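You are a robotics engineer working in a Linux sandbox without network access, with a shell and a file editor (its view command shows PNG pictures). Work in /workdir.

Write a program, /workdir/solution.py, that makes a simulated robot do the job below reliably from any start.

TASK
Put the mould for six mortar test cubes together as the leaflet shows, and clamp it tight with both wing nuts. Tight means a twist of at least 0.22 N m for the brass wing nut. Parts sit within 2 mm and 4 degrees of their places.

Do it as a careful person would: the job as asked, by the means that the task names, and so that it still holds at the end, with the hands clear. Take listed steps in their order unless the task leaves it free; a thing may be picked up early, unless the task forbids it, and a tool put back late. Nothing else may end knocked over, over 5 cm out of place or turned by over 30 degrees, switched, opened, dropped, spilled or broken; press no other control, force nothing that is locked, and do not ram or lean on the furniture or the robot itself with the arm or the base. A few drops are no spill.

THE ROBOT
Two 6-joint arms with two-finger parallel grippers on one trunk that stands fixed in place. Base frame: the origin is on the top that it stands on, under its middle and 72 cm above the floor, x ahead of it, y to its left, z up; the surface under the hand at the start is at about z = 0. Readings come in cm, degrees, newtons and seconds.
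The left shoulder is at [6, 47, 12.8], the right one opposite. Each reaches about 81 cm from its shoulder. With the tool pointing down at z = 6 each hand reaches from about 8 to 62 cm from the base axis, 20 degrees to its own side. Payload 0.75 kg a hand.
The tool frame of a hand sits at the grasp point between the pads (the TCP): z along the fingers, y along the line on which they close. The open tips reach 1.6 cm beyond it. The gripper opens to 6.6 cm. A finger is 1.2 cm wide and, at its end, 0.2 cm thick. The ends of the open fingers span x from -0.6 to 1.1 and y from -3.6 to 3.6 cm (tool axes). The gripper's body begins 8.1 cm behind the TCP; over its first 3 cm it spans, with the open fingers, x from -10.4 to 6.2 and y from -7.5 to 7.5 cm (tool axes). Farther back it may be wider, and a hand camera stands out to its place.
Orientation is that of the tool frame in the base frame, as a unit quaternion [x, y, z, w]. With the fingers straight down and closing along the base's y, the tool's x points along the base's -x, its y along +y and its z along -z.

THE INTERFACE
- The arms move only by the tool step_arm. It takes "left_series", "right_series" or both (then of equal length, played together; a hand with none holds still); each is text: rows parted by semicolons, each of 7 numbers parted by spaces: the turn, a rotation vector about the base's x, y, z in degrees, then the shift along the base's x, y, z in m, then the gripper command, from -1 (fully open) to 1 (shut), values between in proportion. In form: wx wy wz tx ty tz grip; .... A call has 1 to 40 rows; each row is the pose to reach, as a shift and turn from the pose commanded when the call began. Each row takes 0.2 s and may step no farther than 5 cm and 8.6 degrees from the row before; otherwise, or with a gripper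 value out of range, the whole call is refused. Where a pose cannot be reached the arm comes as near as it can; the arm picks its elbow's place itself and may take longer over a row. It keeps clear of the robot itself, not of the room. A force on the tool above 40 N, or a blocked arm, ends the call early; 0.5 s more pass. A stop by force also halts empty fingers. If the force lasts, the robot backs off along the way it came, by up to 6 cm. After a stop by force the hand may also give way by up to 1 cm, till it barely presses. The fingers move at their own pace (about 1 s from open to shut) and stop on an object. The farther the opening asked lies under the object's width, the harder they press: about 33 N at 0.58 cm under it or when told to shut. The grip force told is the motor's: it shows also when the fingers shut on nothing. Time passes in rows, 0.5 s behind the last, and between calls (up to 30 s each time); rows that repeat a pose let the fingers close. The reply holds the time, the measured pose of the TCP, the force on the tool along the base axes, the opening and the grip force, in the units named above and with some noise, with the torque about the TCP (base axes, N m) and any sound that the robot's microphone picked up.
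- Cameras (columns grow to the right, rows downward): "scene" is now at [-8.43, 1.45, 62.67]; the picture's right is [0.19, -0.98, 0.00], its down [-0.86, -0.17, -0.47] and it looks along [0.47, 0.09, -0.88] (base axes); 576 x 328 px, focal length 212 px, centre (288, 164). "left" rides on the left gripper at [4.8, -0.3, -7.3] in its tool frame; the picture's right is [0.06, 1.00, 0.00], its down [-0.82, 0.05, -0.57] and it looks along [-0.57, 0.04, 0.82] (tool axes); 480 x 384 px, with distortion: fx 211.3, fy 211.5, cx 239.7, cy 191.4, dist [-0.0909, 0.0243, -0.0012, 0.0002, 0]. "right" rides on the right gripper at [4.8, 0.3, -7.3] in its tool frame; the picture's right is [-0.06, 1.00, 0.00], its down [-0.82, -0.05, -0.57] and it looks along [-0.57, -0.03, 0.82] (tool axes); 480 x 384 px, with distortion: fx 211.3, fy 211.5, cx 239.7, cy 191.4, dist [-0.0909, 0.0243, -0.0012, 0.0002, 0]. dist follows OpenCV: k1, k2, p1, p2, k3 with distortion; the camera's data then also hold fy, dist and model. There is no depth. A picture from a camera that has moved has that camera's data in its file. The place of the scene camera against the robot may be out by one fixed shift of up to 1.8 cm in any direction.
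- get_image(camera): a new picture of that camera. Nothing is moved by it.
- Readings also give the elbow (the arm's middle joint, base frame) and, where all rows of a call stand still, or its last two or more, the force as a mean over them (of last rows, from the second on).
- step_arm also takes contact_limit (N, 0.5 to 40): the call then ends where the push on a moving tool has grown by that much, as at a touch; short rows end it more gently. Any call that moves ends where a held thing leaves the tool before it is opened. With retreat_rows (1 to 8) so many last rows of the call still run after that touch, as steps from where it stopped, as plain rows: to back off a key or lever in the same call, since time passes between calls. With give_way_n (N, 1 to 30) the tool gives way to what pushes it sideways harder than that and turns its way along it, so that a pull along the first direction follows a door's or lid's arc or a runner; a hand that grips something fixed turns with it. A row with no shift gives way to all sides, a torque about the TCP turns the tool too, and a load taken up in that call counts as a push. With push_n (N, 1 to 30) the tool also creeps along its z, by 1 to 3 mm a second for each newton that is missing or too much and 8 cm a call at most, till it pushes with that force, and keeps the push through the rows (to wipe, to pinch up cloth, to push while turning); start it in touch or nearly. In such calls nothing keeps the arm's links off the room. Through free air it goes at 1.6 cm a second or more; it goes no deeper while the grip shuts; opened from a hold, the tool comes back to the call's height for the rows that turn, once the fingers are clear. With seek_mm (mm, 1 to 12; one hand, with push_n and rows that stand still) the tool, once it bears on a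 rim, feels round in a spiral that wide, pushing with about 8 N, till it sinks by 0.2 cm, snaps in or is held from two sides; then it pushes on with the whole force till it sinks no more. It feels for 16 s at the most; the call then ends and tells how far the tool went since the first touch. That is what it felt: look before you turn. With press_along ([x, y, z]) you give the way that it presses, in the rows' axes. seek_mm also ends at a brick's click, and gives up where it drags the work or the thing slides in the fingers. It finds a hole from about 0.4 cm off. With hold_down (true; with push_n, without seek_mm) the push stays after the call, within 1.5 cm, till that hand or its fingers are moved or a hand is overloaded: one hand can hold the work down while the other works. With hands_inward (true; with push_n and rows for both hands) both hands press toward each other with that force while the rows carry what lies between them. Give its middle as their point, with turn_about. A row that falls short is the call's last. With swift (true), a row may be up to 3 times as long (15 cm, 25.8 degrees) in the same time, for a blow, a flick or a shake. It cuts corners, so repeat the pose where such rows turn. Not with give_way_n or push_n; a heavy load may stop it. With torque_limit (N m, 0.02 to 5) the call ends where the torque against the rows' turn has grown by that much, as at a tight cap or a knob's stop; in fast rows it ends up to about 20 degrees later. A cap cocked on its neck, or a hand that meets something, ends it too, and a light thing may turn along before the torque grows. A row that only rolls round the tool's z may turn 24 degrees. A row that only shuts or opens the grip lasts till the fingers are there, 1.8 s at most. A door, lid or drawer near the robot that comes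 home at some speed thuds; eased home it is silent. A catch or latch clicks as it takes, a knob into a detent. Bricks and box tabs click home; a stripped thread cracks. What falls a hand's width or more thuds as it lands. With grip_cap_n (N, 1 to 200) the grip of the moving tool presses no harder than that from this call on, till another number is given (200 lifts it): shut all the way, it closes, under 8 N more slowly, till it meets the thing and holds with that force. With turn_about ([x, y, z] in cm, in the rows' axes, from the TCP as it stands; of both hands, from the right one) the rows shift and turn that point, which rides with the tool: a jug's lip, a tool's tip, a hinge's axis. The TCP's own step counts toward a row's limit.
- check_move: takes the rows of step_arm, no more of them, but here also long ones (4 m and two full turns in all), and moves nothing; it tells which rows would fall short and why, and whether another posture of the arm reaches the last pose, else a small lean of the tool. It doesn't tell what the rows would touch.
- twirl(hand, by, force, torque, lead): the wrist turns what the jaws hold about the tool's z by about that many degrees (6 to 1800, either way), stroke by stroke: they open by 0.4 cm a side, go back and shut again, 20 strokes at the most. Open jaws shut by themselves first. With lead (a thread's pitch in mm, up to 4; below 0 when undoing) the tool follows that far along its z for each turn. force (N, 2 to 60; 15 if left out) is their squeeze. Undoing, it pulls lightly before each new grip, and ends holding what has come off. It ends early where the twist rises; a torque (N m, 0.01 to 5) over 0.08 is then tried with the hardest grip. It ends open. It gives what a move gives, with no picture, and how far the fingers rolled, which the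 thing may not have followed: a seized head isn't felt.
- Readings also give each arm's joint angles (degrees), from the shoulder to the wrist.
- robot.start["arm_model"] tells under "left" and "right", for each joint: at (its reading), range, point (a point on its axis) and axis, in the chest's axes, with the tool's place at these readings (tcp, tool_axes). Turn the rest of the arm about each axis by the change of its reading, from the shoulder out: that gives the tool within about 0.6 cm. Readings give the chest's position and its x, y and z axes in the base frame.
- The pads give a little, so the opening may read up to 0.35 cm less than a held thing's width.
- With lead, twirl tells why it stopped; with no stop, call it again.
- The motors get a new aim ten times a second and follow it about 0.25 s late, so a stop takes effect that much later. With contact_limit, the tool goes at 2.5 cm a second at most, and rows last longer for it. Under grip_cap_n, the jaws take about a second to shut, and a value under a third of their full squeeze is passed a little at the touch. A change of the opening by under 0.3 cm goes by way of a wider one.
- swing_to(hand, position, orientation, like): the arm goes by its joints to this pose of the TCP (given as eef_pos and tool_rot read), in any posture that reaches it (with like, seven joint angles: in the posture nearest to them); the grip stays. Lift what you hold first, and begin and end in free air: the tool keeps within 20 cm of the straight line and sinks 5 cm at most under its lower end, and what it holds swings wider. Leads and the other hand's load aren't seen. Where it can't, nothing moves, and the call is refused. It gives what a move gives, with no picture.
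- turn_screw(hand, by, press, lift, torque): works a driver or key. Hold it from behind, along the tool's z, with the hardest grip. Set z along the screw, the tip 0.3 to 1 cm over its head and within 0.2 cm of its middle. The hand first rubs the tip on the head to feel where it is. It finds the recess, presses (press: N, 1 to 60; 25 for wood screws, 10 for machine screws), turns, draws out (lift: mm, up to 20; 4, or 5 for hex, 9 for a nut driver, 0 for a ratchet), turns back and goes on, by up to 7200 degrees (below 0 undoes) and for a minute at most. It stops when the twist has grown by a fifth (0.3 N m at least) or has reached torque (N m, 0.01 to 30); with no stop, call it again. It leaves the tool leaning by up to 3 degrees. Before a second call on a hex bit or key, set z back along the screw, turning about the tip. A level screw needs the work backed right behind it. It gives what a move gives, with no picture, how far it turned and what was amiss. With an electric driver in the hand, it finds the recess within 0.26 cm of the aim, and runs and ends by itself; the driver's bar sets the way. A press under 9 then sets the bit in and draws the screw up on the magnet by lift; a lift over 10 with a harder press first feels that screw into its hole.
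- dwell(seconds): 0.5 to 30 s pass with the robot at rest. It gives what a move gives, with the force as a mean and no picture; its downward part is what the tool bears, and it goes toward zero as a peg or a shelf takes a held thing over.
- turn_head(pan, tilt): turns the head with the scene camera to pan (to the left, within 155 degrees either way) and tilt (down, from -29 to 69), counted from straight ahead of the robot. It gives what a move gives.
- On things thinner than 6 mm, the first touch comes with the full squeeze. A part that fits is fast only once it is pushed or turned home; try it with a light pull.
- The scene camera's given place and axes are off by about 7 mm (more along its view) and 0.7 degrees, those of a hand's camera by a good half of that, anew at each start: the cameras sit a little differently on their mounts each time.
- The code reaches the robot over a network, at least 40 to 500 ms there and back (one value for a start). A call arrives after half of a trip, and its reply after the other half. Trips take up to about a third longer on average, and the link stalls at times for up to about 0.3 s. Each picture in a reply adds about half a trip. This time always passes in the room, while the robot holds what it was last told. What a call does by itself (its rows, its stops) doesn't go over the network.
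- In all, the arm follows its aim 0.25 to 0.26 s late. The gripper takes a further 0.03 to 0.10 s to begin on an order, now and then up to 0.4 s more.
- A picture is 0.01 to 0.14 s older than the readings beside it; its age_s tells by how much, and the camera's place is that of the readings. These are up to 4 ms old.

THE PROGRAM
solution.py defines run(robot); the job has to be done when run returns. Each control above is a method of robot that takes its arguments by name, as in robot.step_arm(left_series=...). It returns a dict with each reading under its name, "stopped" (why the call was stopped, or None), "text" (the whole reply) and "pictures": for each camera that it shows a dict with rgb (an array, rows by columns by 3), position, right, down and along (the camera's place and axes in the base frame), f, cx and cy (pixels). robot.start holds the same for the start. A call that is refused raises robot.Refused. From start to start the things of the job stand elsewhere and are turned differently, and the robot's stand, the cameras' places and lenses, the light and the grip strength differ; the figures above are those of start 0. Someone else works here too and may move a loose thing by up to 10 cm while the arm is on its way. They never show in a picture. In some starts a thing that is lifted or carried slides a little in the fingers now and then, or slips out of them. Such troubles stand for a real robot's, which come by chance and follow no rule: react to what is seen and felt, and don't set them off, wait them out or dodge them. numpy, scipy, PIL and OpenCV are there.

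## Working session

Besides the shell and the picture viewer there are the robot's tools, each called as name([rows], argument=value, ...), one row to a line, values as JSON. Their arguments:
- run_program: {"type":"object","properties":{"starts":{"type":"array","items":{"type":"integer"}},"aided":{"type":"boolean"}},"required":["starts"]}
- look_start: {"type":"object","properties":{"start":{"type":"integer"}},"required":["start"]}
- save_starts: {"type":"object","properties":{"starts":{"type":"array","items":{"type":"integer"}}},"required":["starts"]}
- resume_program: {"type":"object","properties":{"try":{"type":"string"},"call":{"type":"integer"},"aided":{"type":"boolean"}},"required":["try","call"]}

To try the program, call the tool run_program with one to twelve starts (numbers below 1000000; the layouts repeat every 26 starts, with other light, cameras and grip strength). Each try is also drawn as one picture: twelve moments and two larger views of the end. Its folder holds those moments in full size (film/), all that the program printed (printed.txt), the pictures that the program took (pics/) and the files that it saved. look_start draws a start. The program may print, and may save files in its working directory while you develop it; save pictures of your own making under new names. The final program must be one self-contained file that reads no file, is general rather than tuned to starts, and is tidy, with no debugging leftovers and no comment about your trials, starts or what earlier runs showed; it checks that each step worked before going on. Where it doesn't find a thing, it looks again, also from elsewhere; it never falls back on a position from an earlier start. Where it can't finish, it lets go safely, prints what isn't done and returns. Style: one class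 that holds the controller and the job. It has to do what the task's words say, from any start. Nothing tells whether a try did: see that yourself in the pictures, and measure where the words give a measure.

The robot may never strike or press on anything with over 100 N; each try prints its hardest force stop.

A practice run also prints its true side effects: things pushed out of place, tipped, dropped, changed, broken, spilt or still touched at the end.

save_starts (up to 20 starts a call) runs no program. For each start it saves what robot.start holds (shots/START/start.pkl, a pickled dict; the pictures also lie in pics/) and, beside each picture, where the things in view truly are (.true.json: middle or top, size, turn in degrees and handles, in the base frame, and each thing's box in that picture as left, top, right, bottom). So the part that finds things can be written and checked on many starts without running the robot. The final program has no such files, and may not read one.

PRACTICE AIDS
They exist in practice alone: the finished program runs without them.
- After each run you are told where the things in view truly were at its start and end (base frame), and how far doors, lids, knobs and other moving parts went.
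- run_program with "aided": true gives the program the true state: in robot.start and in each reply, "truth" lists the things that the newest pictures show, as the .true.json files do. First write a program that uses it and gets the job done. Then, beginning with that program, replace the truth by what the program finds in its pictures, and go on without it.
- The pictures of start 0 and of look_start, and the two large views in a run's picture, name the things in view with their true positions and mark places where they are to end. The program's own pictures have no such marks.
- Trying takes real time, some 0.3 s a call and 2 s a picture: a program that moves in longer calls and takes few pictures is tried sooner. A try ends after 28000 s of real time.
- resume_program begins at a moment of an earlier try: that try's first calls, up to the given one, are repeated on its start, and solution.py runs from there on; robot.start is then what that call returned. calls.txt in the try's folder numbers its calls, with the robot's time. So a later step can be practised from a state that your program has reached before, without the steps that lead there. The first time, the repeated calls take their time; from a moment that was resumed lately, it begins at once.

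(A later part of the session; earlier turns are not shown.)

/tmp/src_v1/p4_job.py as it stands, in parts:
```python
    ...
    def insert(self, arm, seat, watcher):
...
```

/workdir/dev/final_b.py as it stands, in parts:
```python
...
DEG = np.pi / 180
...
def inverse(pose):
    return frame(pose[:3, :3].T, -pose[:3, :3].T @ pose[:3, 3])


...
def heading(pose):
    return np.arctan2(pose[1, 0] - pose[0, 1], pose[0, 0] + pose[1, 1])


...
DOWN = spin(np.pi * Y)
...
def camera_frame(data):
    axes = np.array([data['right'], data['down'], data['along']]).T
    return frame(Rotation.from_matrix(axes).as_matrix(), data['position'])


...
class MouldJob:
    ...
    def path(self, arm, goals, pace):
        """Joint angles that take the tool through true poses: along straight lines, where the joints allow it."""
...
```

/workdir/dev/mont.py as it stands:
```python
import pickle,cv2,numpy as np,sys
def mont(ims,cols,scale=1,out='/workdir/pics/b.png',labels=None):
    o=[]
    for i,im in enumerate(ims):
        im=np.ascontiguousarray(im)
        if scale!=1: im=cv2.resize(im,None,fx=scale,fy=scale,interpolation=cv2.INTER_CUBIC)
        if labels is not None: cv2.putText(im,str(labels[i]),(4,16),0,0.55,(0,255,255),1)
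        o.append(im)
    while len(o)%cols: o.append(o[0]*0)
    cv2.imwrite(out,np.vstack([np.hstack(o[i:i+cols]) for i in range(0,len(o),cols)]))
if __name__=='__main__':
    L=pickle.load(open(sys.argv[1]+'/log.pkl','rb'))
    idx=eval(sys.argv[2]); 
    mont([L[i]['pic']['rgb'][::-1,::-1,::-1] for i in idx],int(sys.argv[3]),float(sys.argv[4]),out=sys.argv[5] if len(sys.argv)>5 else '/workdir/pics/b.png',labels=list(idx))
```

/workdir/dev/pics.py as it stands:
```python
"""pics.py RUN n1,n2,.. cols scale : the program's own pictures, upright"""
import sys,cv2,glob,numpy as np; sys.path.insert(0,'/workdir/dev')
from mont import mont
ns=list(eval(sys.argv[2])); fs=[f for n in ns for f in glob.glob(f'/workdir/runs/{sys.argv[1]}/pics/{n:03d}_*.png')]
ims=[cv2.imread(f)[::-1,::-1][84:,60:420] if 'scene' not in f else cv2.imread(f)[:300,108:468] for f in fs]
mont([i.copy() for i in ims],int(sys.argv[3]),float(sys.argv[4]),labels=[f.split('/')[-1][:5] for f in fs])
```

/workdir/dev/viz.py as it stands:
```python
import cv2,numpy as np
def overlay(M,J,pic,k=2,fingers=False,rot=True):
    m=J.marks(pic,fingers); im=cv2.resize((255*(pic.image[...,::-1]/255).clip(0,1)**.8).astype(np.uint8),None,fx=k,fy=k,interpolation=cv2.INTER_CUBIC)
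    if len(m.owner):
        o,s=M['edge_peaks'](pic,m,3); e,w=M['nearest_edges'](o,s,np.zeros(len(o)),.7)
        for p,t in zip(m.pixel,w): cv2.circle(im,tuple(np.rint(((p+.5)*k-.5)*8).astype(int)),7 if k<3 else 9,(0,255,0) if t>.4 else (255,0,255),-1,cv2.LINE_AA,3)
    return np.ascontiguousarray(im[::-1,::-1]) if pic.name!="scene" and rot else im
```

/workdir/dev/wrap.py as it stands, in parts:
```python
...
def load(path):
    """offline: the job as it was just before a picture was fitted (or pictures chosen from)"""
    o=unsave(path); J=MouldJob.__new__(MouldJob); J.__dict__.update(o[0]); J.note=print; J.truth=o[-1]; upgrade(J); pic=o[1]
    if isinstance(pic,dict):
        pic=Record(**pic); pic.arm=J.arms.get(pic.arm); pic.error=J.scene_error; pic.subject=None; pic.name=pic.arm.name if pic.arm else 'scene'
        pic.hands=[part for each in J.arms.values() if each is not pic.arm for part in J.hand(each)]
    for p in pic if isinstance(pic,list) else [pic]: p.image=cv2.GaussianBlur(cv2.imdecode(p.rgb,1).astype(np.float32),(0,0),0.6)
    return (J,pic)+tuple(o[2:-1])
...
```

```bash
cd /workdir && cat dev/wrap.py; ls runs/037_start5342/pics/*.png | sed -n 335,375p | xargs -n1 basename | tr '\n' ' '
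```

```text
"""dev-only: builds the program from src/, adds logging, overlays, checkpoints"""
import os
os.environ['OMP_NUM_THREADS']=os.environ['OPENBLAS_NUM_THREADS']='1'
import sys,pickle,time,glob,traceback,copy
sys.path.insert(0,'/workdir/dev')
SRC=''.join(open(f).read() for f in sorted(glob.glob('/workdir/src/p*.py')))
exec(compile(SRC,'built.py','exec'))
from viz import overlay
cv2.setNumThreads(1)
np.set_printoptions(precision=2,suppress=True,linewidth=250,floatmode='fixed')
D6=np.repeat([1,DEG],3)
ALL={**SHAPES,'f1':FINGERS[1],'f-1':FINGERS[-1],'gripper':GRIPPER,'trunk':TRUNK}; IDS={id(v):k for k,v in ALL.items()}
class P(pickle.Pickler):
    def persistent_id(s,o):
        if id(o) in IDS: return IDS[id(o)]
        if isinstance(o,np.ndarray) and o.dtype==np.float32 and o.ndim==3: return 'image'
class U(pickle.Unpickler):
    def persistent_load(s,k): return ALL.get(k)
def save(o,f): P(open(f,'wb')).dump(o)
def unsave(f): return U(open(f,'rb')).load()
class Proxy:
    def __init__(s,r): s.r=r; s.n=0; s.start=r.start; s.Refused=r.Refused; s.last=None; s.truth=r.start.get('truth')
    def __getattr__(s,k):
        def f(**kw):
            s.n+=1; o=getattr(s.r,k)(**kw); s.last=o
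            if k=='check_move': print(s.n,'CHECK',o['text'][:200].replace('\n',' '),file=open('checks.txt','a'))
            pass; s.truth=o.get('truth') or s.truth; return o
        return f
def upgrade(s):
    s.rack=s.things[1]
    for t in s.things:
        t.shape=SHAPES[t.kind]; t.__dict__.setdefault('rested',None); t.__dict__.setdefault('rank',0); t.__dict__.setdefault('waits',t.kind in HANDLING and getattr(t.parent,'kind','')!='plate')
    for a in s.arms.values(): a.__dict__.setdefault('hold',None)
class Dev(MouldJob):
    SKIP=('robot','log','reply','drops')
    drops=()
    def __init__(s,robot,resume=None):
        open('built.py','w').write(SRC); os.makedirs('ov',exist_ok=True); s.log=open('log.txt','w',buffering=1); p=Proxy(robot)
        if resume:
            d=unsave(resume); d=d[0] if isinstance(d,tuple) else d; p.n=d.pop('calls'); s.__dict__.update(d); s.robot=p; s.reply=robot.start; upgrade(s)
            p.start=dict(p.start); p.start['head pan, tilt']=getattr(s,'head',None) or p.start['head pan, tilt']
        else: super().__init__(p); s.head=robot.start['head pan, tilt']
    def note(s,*a): print(s.robot.n,'t%.0f'%s.reply.get('clock',0),*[('%.2f'%x if isinstance(x,float) else str(np.array(x)).replace('\n','') if isinstance(x,list) else x) for x in a],file=s.log)
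    def dump(s): return dict({k:v for k,v in s.__dict__.items() if k not in s.SKIP and not callable(v)},calls=s.robot.n)
    def checkpoint(s,label):
        s.send(s.left,[s.left.aim]*2)
        save(s.dump(),f'{label}.pkl'); s.note('CHECKPOINT',label)
    def play(s,arm,path,**k):
        if arm.load and path and s.drops and s.drops[0][0]==arm.load.kind and not k.get('pressing') and len(s.drops[0])>2:
            # dev only: open the fingers after some cm of path, as a stand-in for a slip
            pts=np.array([forward(arm,q)[0][:3,3] for q in [arm.joints]+path]); d=np.cumsum(np.linalg.norm(np.diff(pts,axis=0),axis=1))
            if d[-1]>=s.drops[0][1]:
                n=int(np.searchsorted(d,s.drops[0][1]))+1; how=s.drops.pop(0); super().play(arm,path[:n]); s.note('INDUCED DROP',str(how),s.pose(arm)[:3,3])
                t=arm.load; arm.load=None
                if len(how)>2: s.move(arm,level(*how[2][:3])@about(s.pose(t)[:3,3],s.pose(t)[:3,:3]@np.radians(how[2][3:]))@s.pose(arm))
                s.set_fingers(arm,min(6.6,arm.hold.grip.width+.8)); s.send(arm,[arm.aim]*3); s.set_fingers(arm,0); s.lose(t)
            s.drops[0][1]-=d[-1]
        o=super().play(arm,path,**k)
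        if path:
            r=s.reply; s.note(' mv',arm.name[0],len(path),'P' if k.get('pressing') else '','at',s.pose(arm)[:3,3],'err',gap(forward(arm,arm.joints)[0],forward(arm,path[-1])[0])/D6,'dq',(arm.joints-path[-1])/DEG,'F',r[arm.name+'_contact_force'],o or '')
        return o
    def send(s,arm,aims,**k):
        # dev only: (kind, cm) or (kind, cm, ) opens the fingers on the move, as a stand-in for a slip
        if arm.load and s.drops: s.drops.sort(key=lambda d:d[0]!=arm.load.number) if isinstance(s.drops[0][0],int) else None
        if arm.load and s.drops and len(s.drops[0])==2 and s.drops[0][0] in (arm.load.kind,arm.load.number):
            pts=np.array([forward(arm,q)[0][:3,3] for q in [arm.aim]+list(aims)]); d=np.cumsum(np.linalg.norm(np.diff(pts,axis=0),axis=1))
            if d[-1]>=s.drops[0][1] and len(aims)>8:
                n=min(int(np.searchsorted(d,s.drops[0][1])),len(aims)-3); how=s.drops.pop(0); aims=aims[:n+3]; key=arm.name+'_series'
                a=s.series(arm,aims,1.0)[key].split(';'); b=s.series(arm,aims,grip_command(arm.hold.grip.width+.7))[key].split(';')
                s.read(s.robot.step_arm(**{key:';'.join(a[:n]+b[n:]+b[-1:]*2)})); arm.aim=aims[-1]; s.note('INDUCED DROP',str(how),s.pose(arm)[:3,3])
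                return super().send(arm,[arm.aim]*6)
            s.drops[0][1]-=d[-1]
        return super().send(arm,aims,**k)
    def read(s,reply):
        super().read(reply)
        if hasattr(s,'things') and reply.get('text') and any(w in reply['text'] for w in('sound','short','heard','thud','click')): s.note('TEXT',[l for l in reply['text'].split('\n') if any(w in l for w in('sound','short','heard','thud','click'))].__repr__()[:400])
    def lose(s,t):
        s.note('LOST',t.kind,t.number,s.pose(t)[:3,3],[f.name for f in traceback.extract_stack()[-6:-1]],s.reply.get('stopped')); (print(s.robot.n,'lost',t.kind[:4],traceback.extract_stack()[-2].name,end='; ') if traceback.extract_stack()[-2].name!='send' else print('drop',end='; ')); super().lose(t)
    def snap(s,arm=None):
        p=super().snap(arm); p.name=arm.name if arm else 'scene'; p.n=s.robot.n; p.rgb=cv2.imencode('.png',s.robot.last['pictures'][p.name]['rgb'])[1]; return p
    def sup(s): return ' '.join('%s%d:%.0f/%d'%(t.kind[:2],t.number,100*s.seen.support[t.number],s.seen.shown[t.number]) for t in s.things if s.seen.shown[t.number]>=12)
    def fit(s,pic,thing=None,with_fingers=False):
        if getattr(s,'choosing',0): return super().fit(pic,thing,with_fingers)
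        t0=time.process_time(); T0=s.locate_camera(pic)[0]
        save((s.dump(),pic,thing,with_fingers,s.robot.truth),f'ov/{pic.n:04d}.pkl')
        super().fit(pic,thing,with_fingers)
        held=[f'{a.name[0]}-held {s.state[a.load.span]/D6}' for a in s.arms.values() if a.load]
        s.note(' see',pic.name[0],'%.1fs'%(time.process_time()-t0),'jump',gap(s.locate_camera(pic)[0],T0)/D6,s.sup(),*held,'NOTMET' if thing and not s.met(thing) else '')
        cv2.imwrite(f'ov/{pic.n:04d}.jpg',overlay(globals(),s,pic,2,with_fingers),[1,88])
    def choose(s,pics,thing,parent,poses,spread,pivot=None,needed=0):
        save((s.dump(),pics,thing,(parent,poses,spread),s.robot.truth),f'ov/{pics[-1].n:04d}{"c" if pivot is None else "s"}.pkl'); t0=time.process_time()
        s.choosing=1; super().choose(pics,thing,parent,poses,spread,pivot,needed); s.choosing=0
        s.note(' chose','%.1fs'%(time.process_time()-t0),s.sup())
        for pic in pics: cv2.imwrite(f'ov/{pic.n:04d}{"" if pivot is None else "s"}.jpg',overlay(globals(),s,pic,2),[1,88])
def go(robot,fn,resume=None,drops=()):
    J=Dev(robot,resume); J.drops=[list(d) for d in drops]
    try: fn(J)
    except Exception: print(" < ".join(f.name for f in traceback.extract_tb(sys.exc_info()[2])[::-1]),repr(sys.exc_info()[1])); J.note('EXC',traceback.format_exc())
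    print('end call',J.robot.n,'t%.0f'%J.reply['clock'],'cpu%.0f'%time.process_time())
def load(path):
    """offline: the job as it was just before a picture was fitted (or pictures chosen from)"""
    o=unsave(path); J=MouldJob.__new__(MouldJob); J.__dict__.update(o[0]); J.note=print; J.truth=o[-1]; upgrade(J); pic=o[1]
    if isinstance(pic,dict):
        pic=Record(**pic); pic.arm=J.arms.get(pic.arm); pic.error=J.scene_error; pic.subject=None; pic.name=pic.arm.name if pic.arm else 'scene'
        pic.hands=[part for each in J.arms.values() if each is not pic.arm for part in J.hand(each)]
    for p in pic if isinstance(pic,list) else [pic]: p.image=cv2.GaussianBlur(cv2.imdecode(p.rgb,1).astype(np.float32),(0,0),0.6)
    return (J,pic)+tuple(o[2:-1])
def which_start(): return int(os.getcwd().split('start')[-1]) if 'start' in os.getcwd() else os.getcwd()
def which(robot):
    for n in range(40):
        s=pickle.load(open(f'/workdir/shots/{n}/start.pkl','rb'))
        if np.abs(np.array(s['pictures']['scene']['position'])-robot.start['pictures']['scene']['position']).max()<.02: return n
944_right.png 946_right.png 948_right.png 949_right.png 952_scene.png 954_scene.png 957_right.png 959_right.png 961_right.png 964_right.png 966_right.png 968_right.png 972_scene.png 975_right.png 977_right.png 979_right.png 983_scene.png 986_right.png 988_right.png 990_right.png 991_right.png 
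```

```bash
cd /workdir && ls runs/037_start5342/pics/*.png | sed -n 240,290p | xargs -n1 basename | tr '\n' ' '; sed -n 660,702p runs/037_start5342/calls.txt | tr '\n' ';'; sed -n 330,556p src/p1_geometry.py
```

```text
721_right.png 724_right.png 730_right.png 736_scene.png 739_scene.png 743_right.png 745_right.png 747_right.png 750_right.png 752_right.png 754_right.png 755_right.png 759_scene.png 761_scene.png 764_right.png 766_right.png 768_right.png 769_right.png 772_scene.png 774_scene.png 777_right.png 779_right.png 781_right.png 782_right.png 785_scene.png 787_scene.png 790_right.png 792_right.png 794_right.png 795_right.png 798_scene.png 800_scene.png 803_right.png 805_right.png 807_right.png 808_right.png 811_scene.png 813_scene.png 816_right.png 818_right.png 820_right.png 821_right.png 824_scene.png 826_scene.png 829_right.png 831_right.png 833_right.png 834_right.png 838_scene.png 840_scene.png 843_right.png 660 1268.3 s step_arm;661 1271.4 s step_arm;662 1271.7 s get_image;663 1273.5 s step_arm;664 1273.8 s get_image;665 1275.4 s step_arm;666 1276.8 s step_arm;667 1277.2 s get_image;668 1278.9 s step_arm;669 1280.5 s step_arm;670 1281.8 s step_arm;671 1286.5 s step_arm;672 1288.0 s step_arm;673 1288.3 s get_image;674 1296.3 s step_arm;675 1297.7 s step_arm;676 1301.8 s step_arm;677 1303.1 s turn_head;678 1303.5 s get_image;679 1305.7 s step_arm;680 1307.0 s turn_head;681 1307.3 s get_image;682 1314.0 s step_arm;683 1316.1 s step_arm;684 1317.5 s step_arm;685 1317.9 s get_image;686 1321.8 s step_arm;687 1322.2 s get_image;688 1326.2 s step_arm;689 1326.5 s get_image;690 1343.2 s step_arm;691 1346.3 s step_arm;692 1346.6 s get_image;693 1350.6 s step_arm;694 1351.0 s get_image;695 1354.9 s step_arm;696 1355.3 s get_image;697 1364.4 s get_image;698 1367.3 s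 step_arm;699 1371.0 s step_arm;700 1372.3 s turn_head;701 1372.7 s get_image;702 1374.8 s turn_head;    matrix = np.array([[lens.fx, 0, lens.cx], [0, lens.fy, lens.cy], [0, 0, 1]])
    flat = cv2.undistortPoints(np.asarray(pixels, float).reshape(-1, 1, 2), matrix, lens.distortion)[:, 0]
    rays = np.c_[flat, np.ones(len(flat))] @ camera[:3, :3].T
    return camera[:3, 3] + rays * ((height - camera[2, 3]) / np.minimum(rays[:, 2], -1e-3))[:, None]


def sample(image, pixels, method=cv2.INTER_LINEAR):
    pixels = pixels.astype(np.float32)
    return cv2.remap(image, pixels[..., 0], pixels[..., 1], method, borderMode=cv2.BORDER_REPLICATE)


def hidden(body, eye, points):
    """Which points a shape hides from the eye, all in the shape's frame."""
    with np.errstate(all='ignore'):
        near, far = (body.low - 0.2 - eye) / (points - eye), (body.high + 0.2 - eye) / (points - eye)
        result = np.minimum(near, far).max(1).clip(0) < np.maximum(near, far).min(1).clip(None, 1)
        normals, offsets = body.planes[..., :3], body.planes[..., 3] - body.halo
        start, end = normals @ eye + offsets, np.tensordot(points[result], normals, (1, 2)) + offsets
        crossing = start / (start - end)
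    enters = np.where(start > 0, np.where(end < 0, crossing, 2), 0).max(-1)
    leaves = np.where((start <= 0) & (end > 0), crossing, 1).min(-1)
    result[result] = (enters < leaves).any(-1)
    return result


def chroma(rgb):
    logs = np.log(np.maximum(rgb, 0) + 12.0)
    return logs[..., ::2] - logs[..., 1:2]


def likeness(colour, rgb, table):
    """From 0 to 1: how well pixels have a named colour, judged against the table's chroma."""
    if colour == 'black':
        return ramp(rgb.max(-1), 95, 65)
    red, blue = np.moveaxis(chroma(rgb) - table, -1, 0)
    if colour == 'blue':
        return ramp(blue - red, 0.48, 0.7) * ramp(blue, 0.15, 0.3)
    if colour == 'green':
        return ramp(-red - blue, 0.12, 0.35) * ramp(-red, 0.12, 0.25)
    if colour == 'red':
        return ramp(red + 0.5 * blue, 0.22, 0.45) * ramp(red, 0.2, 0.35)
    if colour == 'shiny':
        return ramp(np.abs(blue - red - 0.15), 0.55, 0.4) * ramp(red + blue, -0.35, -0.2) * ramp(rgb.max(-1), 35, 60)
    if colour == 'bright':
        return likeness('grey', rgb, table) * ramp(rgb.max(-1) / np.median(rgb[rgb.max(-1) > 70].max(-1)), 0.6, 0.85)
    if colour == 'brass':
        return ramp(-blue, 0.1, 0.28) * ramp(red, -0.2, -0.08) * ramp(red, 0.6, 0.45)
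    return ramp(blue - red, 0.05, 0.17) * ramp(blue - red, 0.7, 0.5) * ramp(blue, -0.02, 0.05)


def contrast(view, blocks, rotations, origins):
    """For each pose: by how much the view's mask is stronger inside the blocks' outline than outside."""
    points, inner, outer, faces = [], [], [], []
    for corners in blocks:
        middle, half = corners.mean(0), np.ptp(corners, axis=0) / 2
        for i, j, k in ((0, 1, 2), (0, 2, 1), (1, 2, 0)):
            count = int(np.ceil(half[k] / 1.3))
            for a, b, step in product((1, -1), (1, -1), (np.arange(count) + 0.5) * 2 / count - 1):
                pair = np.array([a * np.eye(3)[i], b * np.eye(3)[j]])
                points.append(middle + (pair.sum(0) + step * np.eye(3)[k]) * half)
                inner.append(points[-1] - pair.sum(0) * np.minimum(half * 0.9, 0.6))
                outer.append(points[-1] + pair.sum(0) * min(0.8, 0.4 + half[:2].min() / 2))
                faces.append(pair * half[k] / count)
    eyes = np.einsum('nji,nj->ni', rotations, view.camera[:3, 3] - origins)
    facing = np.einsum('mfi,nmi->nmf', faces, eyes[:, None] - points)
    weight = (facing[..., 0] * facing[..., 1] < 0) * np.abs(faces).sum((1, 2))
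    turned = np.swapaxes(view.camera[:3, :3].T @ rotations, 1, 2)
    offset = ((origins - view.camera[:3, 3]) @ view.camera[:3, :3])[:, None]
    inside, outside = (sample(view.mask, project(view.lens, np.array(p) @ turned + offset)) for p in (inner, outer))
    return ((inside - 0.7 * outside) * weight).sum(1) / (weight.sum(1) + 1e-9)


def distinct(scores, features, apart, count=14):
    """Indices of the best scores whose features lie apart."""
    best, left = [], np.argsort(-scores)
    while len(left) and len(best) < count:
        best.append(left[0])
        left = left[np.linalg.norm(features[left] - features[left[0]], axis=1) > apart]
    return best


def edge_peaks(picture, marks, reach):
    """Offsets in pixels along each mark's normal, and how much like the expected edge each one looks."""
    steps = np.arange(-reach - 2, reach + 2.1, 0.5)
    lines = marks.pixel[:, None] + steps[:, None] * marks.normal[:, None]
    sideways = marks.normal[:, None, ::-1] * (1, -1)
    colours = sum(sample(picture.image, lines + k * sideways, cv2.INTER_CUBIC) for k in (-1, 0, 1)) / 3
    change = colours[:, 4:-2] - colours[:, 2:-4]
    light = change.mean(2)
    size = np.sqrt(light ** 2 + 6 * change.var(2))
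    before, here, after = size[:, :-2], size[:, 1:-1], size[:, 2:]
    peak = (here > before) & (here >= after)
    offsets = steps[4:-4] + peak * 0.25 * (before - after) / np.minimum(before - 2 * here + after, -1e-6)
    strength = (here / (colours[:, 4:-4].mean(2) + 25)) ** 2
    scores = peak * strength / (strength + 0.07 ** 2)
    scores[(marks.kind[:, None] != EDGE) & (light[:, 1:-1] > 0)] *= 0.05
    for colour in set(marks.colour):
        rows = marks.colour == colour
        match = likeness(colour, colours[rows], picture.table)
        scores[rows] *= 0.05 + 0.95 * np.maximum(match[:, :-8], match[:, 2:-6])
    return offsets, scores


def best_guess(spread, scores, reach, random):
    """The standard normal vector z for which the pixel offsets spread @ z meet most edges."""
    values, vectors = np.linalg.eigh(spread.T @ spread / len(spread))
    values, vectors = values[-6:], vectors[:, -6:]
    spread = spread @ vectors
    mean, covariance = np.zeros(6), np.diag(1 / (1 / 1.7 + values / (0.6 * reach) ** 2))
    rows = np.arange(len(spread)) * (scores.shape[1] + 2)
    for blur in np.geomspace(max(1.2, reach / 7), 1.0, 7):
        field = cv2.GaussianBlur(scores.astype(np.float32), (8 * int(2 * blur) + 1, 1), 2 * blur) * 5 * blur
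        field = np.log(np.pad(field.clip(0, 1), ((0, 0), (1, 1)), constant_values=0.1) + 0.3).ravel()
        tries = random.multivariate_normal(mean, covariance, 1200)
        columns = np.clip((tries @ spread.T + reach) * 2 + 1.5, 0, scores.shape[1] + 1).astype(int)
        merit = field[rows + columns].sum(1) * min(0.5, 60 / len(rows)) - 0.5 * (tries ** 2).sum(1)
        best = tries[np.argsort(-merit)[:50]]
        mean, covariance = best[:12].mean(0), np.cov(best.T) * 1.4
    return vectors @ mean


def nearest_edges(offsets, scores, expected, width):
    """For each mark the offset of the edge near the expected one, and the trust in it from 0 to 1."""
    weights = scores * np.exp(-0.5 * ((offsets - expected[:, None]) / width) ** 2)
    total = weights.sum(1) + 1e-9
    return (weights * offsets).sum(1) / total, total / (total + 0.1)


def condition(mean, covariance, rows, values, weights):
    """A Gaussian's mean and covariance given rows @ state = values, each with the weight 1 / variance."""
    weighted = rows.T * weights
    covariance = np.linalg.solve(np.eye(len(mean)) + covariance @ (weighted @ rows), covariance)
    covariance = (covariance + covariance.T) / 2
    return mean + covariance @ (weighted @ (values - rows @ mean)), covariance


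# ---------------------------------------------------------------------------- arms

JOINTS = [0, 1, 3, 4, 5, 6]
DEAD_BAND = np.array([0.15, 1.1, 0.32, 0.11, 0.19, 0.17]) * DEG
SAG = np.array([0, -1.2, -0.25, 0, 0, 0]) * DEG
WRIST_LENGTH, WRIST_REACH, NEAREST = 19.97, 57.0, 17.5


def forward(arm, joints):
    """The tool's pose at these joint angles, and each joint's twist about the base origin."""
    pose, points, axes = SAME, [], []
    for point, axis, angle in zip(arm.points, arm.axes, joints - arm.home):
        points.append(apply(pose, point))
        axes.append(pose[:3, :3] @ axis)
        rotation = turn(axis * angle)
        pose = pose @ frame(rotation, point - rotation @ point)
    return pose @ arm.home_tool, np.c_[np.cross(points, axes), axes].T


def tool_jacobian(pose, twists):
    return np.vstack([twists[:3] + np.cross(twists[3:].T, pose[:3, 3]).T, twists[3:]])


def backward(arm, goal, joints):
    """Joint angles, found from the given ones, that bring the tool as near to goal as it can come."""
    scale = np.repeat([1.0, 20.0], 3)
    for _ in range(25):
        pose, twists = forward(arm, joints)
        jacobian = tool_jacobian(pose, twists) * scale[:, None]
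        step = np.linalg.solve(jacobian.T @ jacobian + 0.3 * np.eye(6), jacobian.T @ (gap(goal, pose) * scale))
        joints = joints + step / max(1.0, np.abs(step).max() / 0.4)
        if np.abs(step).max() < 2e-4:
            break
    return joints


def wrist_from_shoulder(arm, pose):
    return pose[:3, 3] - WRIST_LENGTH * pose[:3, 2] - arm.shoulder


def bearing(arm, pose):
    """The way in which the arm points when the tool has this pose."""
    return np.arctan2(*wrist_from_shoulder(arm, pose)[1::-1])


def hand_angles(arm, pose):
    """The tool's yaw, counted within half a turn of the arm's bearing, and its tilt vector."""
    upright = pose @ DOWN
    yaw = bearing(arm, pose) + wrap(heading(upright) - bearing(arm, pose))
    return yaw, turn_vector(turn(-yaw * Z) @ upright[:3, :3])


def usual_posture(arm, joints):
    """Whether the joints are clear of their ends, and the wrist is bent the usual way."""
    return (joints[4] > 18 * DEG and abs(joints[3]) < 2.0
            and (np.abs(joints - arm.limits.mean(1)) < np.ptp(arm.limits, axis=1) / 2 - 7 * DEG).all())


def usual_joints(arm, pose):
    """Joint angles for a tool pose, found from the arm's usual posture."""
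    swing = bearing(arm, pose) - bearing(arm, arm.home_tool)
    twist = hand_angles(arm, pose)[0] - hand_angles(arm, arm.home_tool)[0] - swing
    return backward(arm, pose, arm.home + np.r_[swing, 0, 0, 0, 0, twist] * np.sign(arm.axes[:, 2]))


def within_limits(arm, pose):
    """Whether the arm's usual posture gives this tool pose."""
    joints = usual_joints(arm, pose)
    return np.abs(gap(pose, forward(arm, joints)[0])).max() < 0.05 and usual_posture(arm, joints)


def grip_command(opening):
    return float(np.clip(1 - opening / 3.3, -1, 1))


def eased(steps):
    """The parts of a way that are done after each row, for a move that starts and ends gently."""
    speeds = np.r_[0.3, 0.7, np.ones(int(steps)), 0.65, 0.35, 0.12] if steps > 1 else np.array([0.7, 0.3])
    return np.cumsum(speeds) / speeds.sum()


def line(arm, start, goal, pace):
    """Tool poses for the rows of a straight move."""
    (yaw, tilt), (last_yaw, last_tilt) = hand_angles(arm, start), hand_angles(arm, goal)
    shift = goal[:3, 3] - start[:3, 3]
    turning = np.hypot(last_yaw - yaw, np.linalg.norm(last_tilt - tilt))
    return [level(*start[:3, 3] + part * shift, yaw + part * (last_yaw - yaw))
            @ spin(tilt + part * (last_tilt - tilt)) @ DOWN
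            for part in eased(max(np.linalg.norm(shift) / pace, turning / (6.5 * DEG)))]
```

```bash
cd /workdir && python3 dev/pics.py 037_start5342 'range(716,770)' 4 0.8; ls runs/037_start5342/film
```

```text
00_0s.png
01_111s.png
02_367s.png
03_763s.png
04_1166s.png
05_1413s.png
06_1566s.png
07_1647s.png
08_1724s.png
09_1800s.png
10_1943s.png
11_2094s.png
```

View /workdir/pics/b.png

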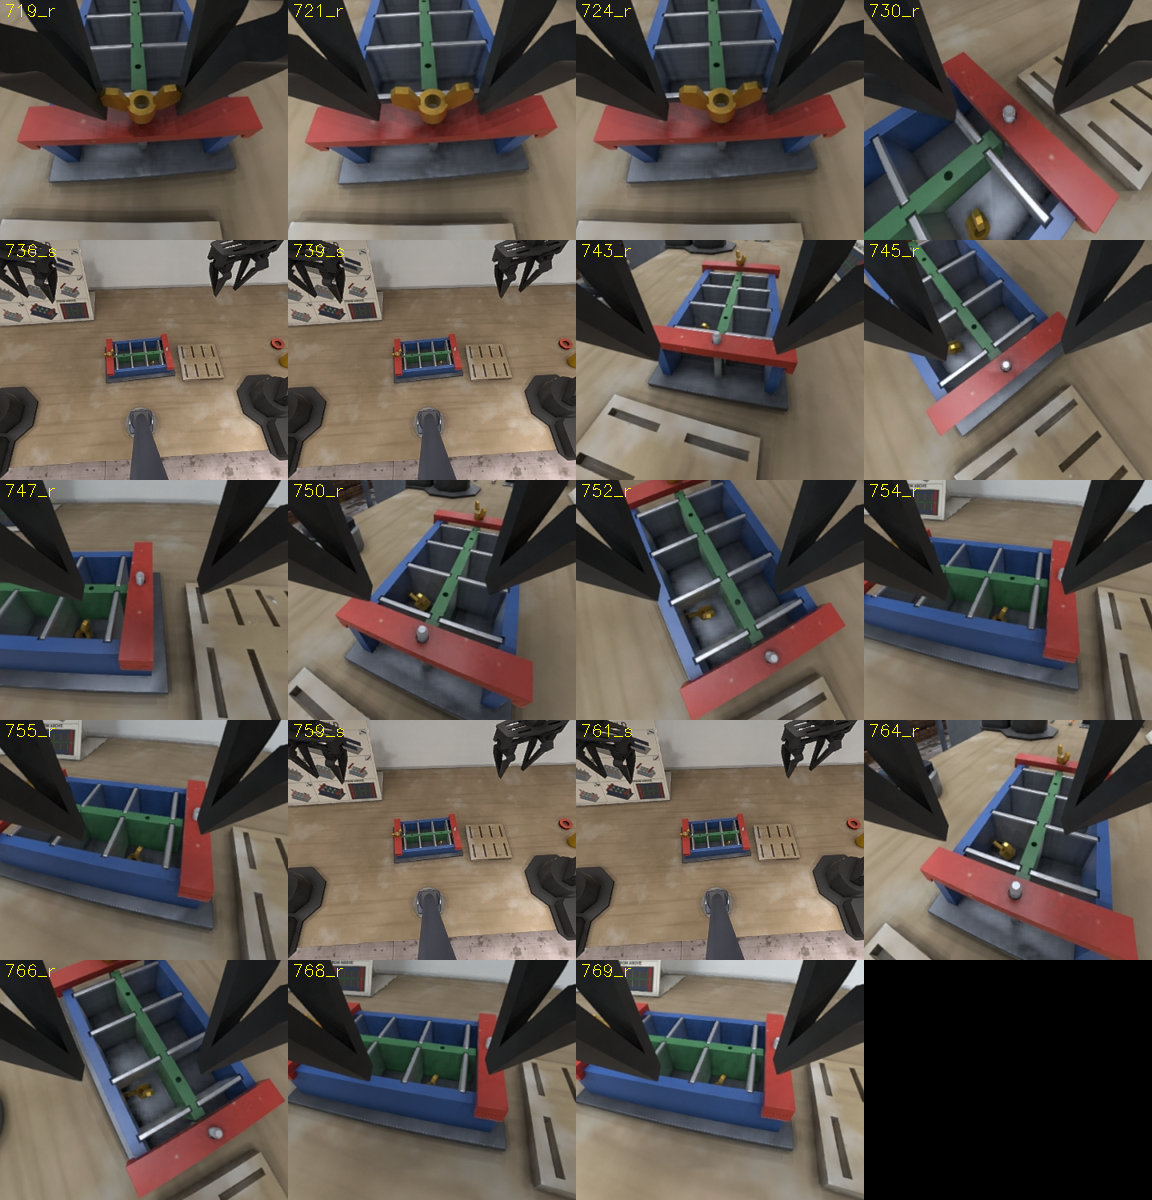

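```bash
cd /workdir && ls runs/037_start5342/pics/*.png | sed -n 225,243p | xargs -n1 basename | tr '\n' ' '; python3 - <<'E'
import json,glob,numpy as np,cv2,sys
sys.path.insert(0,'dev')
from mont import mont
fs=sorted(glob.glob('runs/037_start5342/pics/*.png'))[232:243]
ims=[]
for f in fs:
    d=json.load(open(f[:-4]+'.json')); print(f[-14:],d['position'],d['along'])
    im=cv2.imread(f)[::-1,::-1]
    ims.append(cv2.resize(im[130:310,150:330],None,fx=2,fy=2,interpolation=cv2.INTER_CUBIC))
mont(ims,4,1.0,labels=[f[-14:] for f in fs])
E
sed -n 645,675p runs/037_start5342/calls.txt | tr '\n' ';'
```

```text
648_left.png 650_left.png 655_left.png 657_left.png 683_left.png 688_right.png 691_right.png 696_right.png 703_right.png 705_right.png 708_right.png 711_left.png 713_right.png 714_left.png 719_right.png 721_right.png 724_right.png 730_right.png 736_scene.png /703_right.png [13.04, 8.1, 9.64] [-0.5656, 0.1343, -0.8137]
/705_right.png [13.0, 8.2, 11.6] [-0.5658, 0.1268, -0.8147]
/708_right.png [25.0, -15.49, 19.62] [0.0381, 0.6016, -0.7979]
s/711_left.png [18.45, 14.77, 16.98] [0.218, -0.8305, -0.5127]
/713_right.png [25.01, -15.58, 19.57] [0.0407, 0.6173, -0.7856]
s/714_left.png [18.43, 14.69, 17.02] [0.218, -0.8315, -0.511]
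/719_right.png [25.2, -15.59, 17.0] [0.0369, 0.6111, -0.7906]
/721_right.png [25.1, -15.51, 16.75] [0.031, 0.6129, -0.7896]
/724_right.png [25.1, -15.54, 16.73] [0.0282, 0.6119, -0.7904]
/730_right.png [21.85, -7.45, 18.04] [0.4392, -0.3611, -0.8226]
/736_scene.png [-8.54, -0.46, 62.46] [0.4501, -0.0277, -0.8925]
645 1238.2 s step_arm;646 1238.5 s get_image;647 1241.2 s step_arm;648 1241.6 s get_image;649 1248.1 s step_arm;650 1253.6 s step_arm;651 1254.0 s get_image;652 1257.8 s step_arm;653 1259.3 s step_arm;654 1259.6 s get_image;655 1261.5 s step_arm;656 1261.8 s get_image;657 1262.5 s get_image;658 1265.4 s step_arm;659 1266.9 s step_arm;660 1268.3 s step_arm;661 1271.4 s step_arm;662 1271.7 s get_image;663 1273.5 s step_arm;664 1273.8 s get_image;665 1275.4 s step_arm;666 1276.8 s step_arm;667 1277.2 s get_image;668 1278.9 s step_arm;669 1280.5 s step_arm;670 1281.8 s step_arm;671 1286.5 s step_arm;672 1288.0 s step_arm;673 1288.3 s get_image;674 1296.3 s step_arm;675 1297.7 s step_arm;# Notes (dev only)
```

View /workdir/pics/b.png

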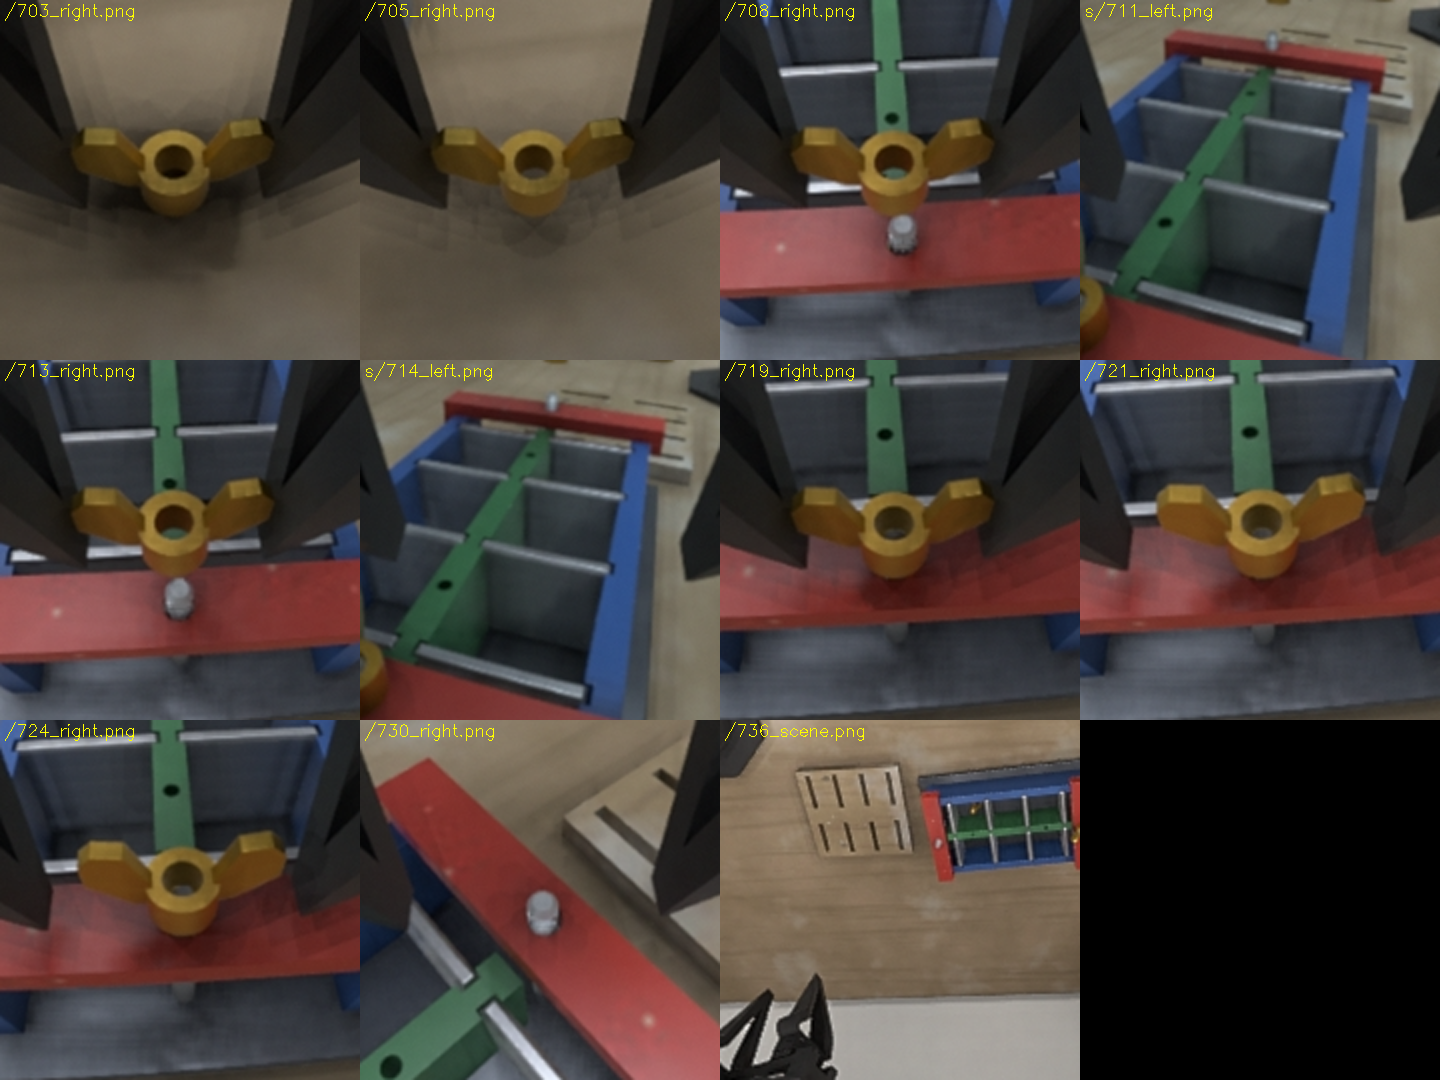

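```bash
cd /workdir
cat > dev/tcp.py <<'E'
"""tcp.py RUN a b : reported TCP for each hand picture"""
import sys,json,glob; sys.path.insert(0,'/workdir/dev')
from wrap import *
def tcp(f):
    d=json.load(open(f)); side=1 if 'left' in f else -1
    M=camera_frame(dict(position=[4.8,-.3*side,-7.3],right=[.06*side,1,0],down=[-.82,.05*side,-.57],along=[-.57,.035*side,.82]))
    return camera_frame(d)@inverse(M)
if __name__=='__main__':
    for f in sorted(glob.glob(f'/workdir/runs/{sys.argv[1]}/pics/*t.json')):
        n=int(f.split('/')[-1].split('_')[0])
        if int(sys.argv[2])<=n<=int(sys.argv[3]):
            T=tcp(f); print(f[-14:],T[:3,3],T[:3,2]/DEG,'%.0f'%(heading(T@DOWN)/DEG))
E
python3 dev/tcp.py 037_start5342 690 731; python3 dev/tcp.py 037_start5342 520 660
```

```text
691_right.json [8.16 9.30 4.55] [ -0.50   1.64 -57.27] 172
696_right.json [8.24 9.39 2.59] [ -0.44   2.14 -57.25] 172
703_right.json [8.27 9.25 2.40] [ -0.39   1.67 -57.27] 172
705_right.json [8.23 9.28 4.35] [ -0.41   1.14 -57.28] 172
708_right.json [ 25.33 -10.41  12.52] [  0.44   2.24 -57.25] 90
/711_left.json [20.35  7.63 12.31] [  8.71 -22.20 -52.10] -82
713_right.json [ 25.37 -10.36  12.57] [  0.67   3.38 -57.19] 90
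/714_left.json [20.33  7.54 12.37] [  8.74 -22.30 -52.05] -82
719_right.json [ 25.52 -10.42   9.96] [  0.42   2.93 -57.22] 90
721_right.json [ 25.37 -10.33   9.72] [ -0.13   3.06 -57.21] 90
724_right.json [ 25.35 -10.36   9.69] [ -0.13   2.98 -57.22] 90
730_right.json [ 25.55 -10.49  10.73] [  1.07   1.48 -57.27] -39
/520_left.json [25.19 10.00  8.31] [  5.06   1.96 -57.04] -3
/522_left.json [25.25  9.99  7.78] [  4.86   1.94 -57.06] -3
525_right.json [21.24 -8.54 13.21] [  4.32  25.36 -51.20] 78
/526_left.json [25.38  9.97 11.67] [  5.26   1.19 -57.04] -3
/529_left.json [21.57 21.17  7.59] [  4.58   1.70 -57.09] 24
/533_left.json [21.33 21.04  4.49] [  4.03   1.79 -57.13] 22
/535_left.json [21.34 21.11  2.07] [  3.91   1.82 -57.13] 23
/537_left.json [21.35 21.08  1.99] [  3.82   1.41 -57.15] 23
/539_left.json [21.50 21.09  4.53] [  4.18   0.91 -57.14] 22
/542_left.json [25.06 10.00 11.57] [  2.92   1.81 -57.19] -93
544_right.json [21.15 -8.90 13.67] [  4.50  25.98 -50.87] 78
/546_left.json [24.89 10.01 12.02] [  4.44   0.11 -57.12] -93
547_right.json [21.14 -8.95 13.65] [  4.51  25.97 -50.87] 78
/552_left.json [24.85  9.95  9.65] [  3.93   0.32 -57.16] -93
/554_left.json [24.82 10.06  9.21] [  3.78   0.64 -57.17] -93
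/557_left.json [24.87 10.26  9.19] [  3.81   1.32 -57.15] 87
/565_left.json [24.93  9.94  9.62] [  3.75   2.03 -57.14] -167
/567_left.json [25.07  9.80  9.75] [  4.51   1.78 -57.09] 13
/574_left.json [24.74 10.13  9.28] [  3.97   2.39 -57.11] -167
/576_left.json [24.70 10.17  9.35] [  4.74   2.70 -57.04] 13
/583_left.json [24.86  9.91  9.76] [  4.36   1.47 -57.11] -167
/585_left.json [25.03  9.90  9.87] [  5.17   1.48 -57.04] 13
/591_left.json [24.77 10.10  9.18] [  4.02   2.11 -57.12] -167
/593_left.json [24.89 10.13  9.19] [  4.67   2.21 -57.06] 12
/597_left.json [24.78 10.05  9.09] [  3.98   1.97 -57.12] -167
/599_left.json [24.87 10.24  9.14] [  4.50   2.44 -57.07] 13
/606_left.json [24.68  9.85  9.58] [  4.34   1.17 -57.12] -167
/608_left.json [24.86  9.82  9.69] [  5.10   1.13 -57.06] 13
/615_left.json [24.66 10.22  9.06] [  3.67   2.36 -57.13] -168
/617_left.json [24.75 10.12  9.10] [  4.54   2.25 -57.07] 13
/623_left.json [24.89  9.98  9.24] [  4.06   1.78 -57.12] -167
/625_left.json [25.01  9.93  9.33] [  4.87   1.70 -57.06] 13
/632_left.json [24.63 10.09  9.08] [  3.92   2.12 -57.12] -167
/634_left.json [24.76 10.16  9.06] [  4.57   2.31 -57.07] 13
/640_left.json [24.82  9.91  9.12] [  4.09   1.80 -57.12] -167
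/642_left.json [24.99  9.87  9.20] [  4.87   1.66 -57.06] 13
/648_left.json [24.75  9.98  9.03] [  4.11   1.71 -57.12] -167
/650_left.json [24.81 10.06  9.06] [  4.70   2.04 -57.07] 12
/655_left.json [24.84 10.02  9.00] [  4.18   1.59 -57.12] -126
/657_left.json [24.94 10.11  9.03] [  4.74   1.79 -57.07] -34
```

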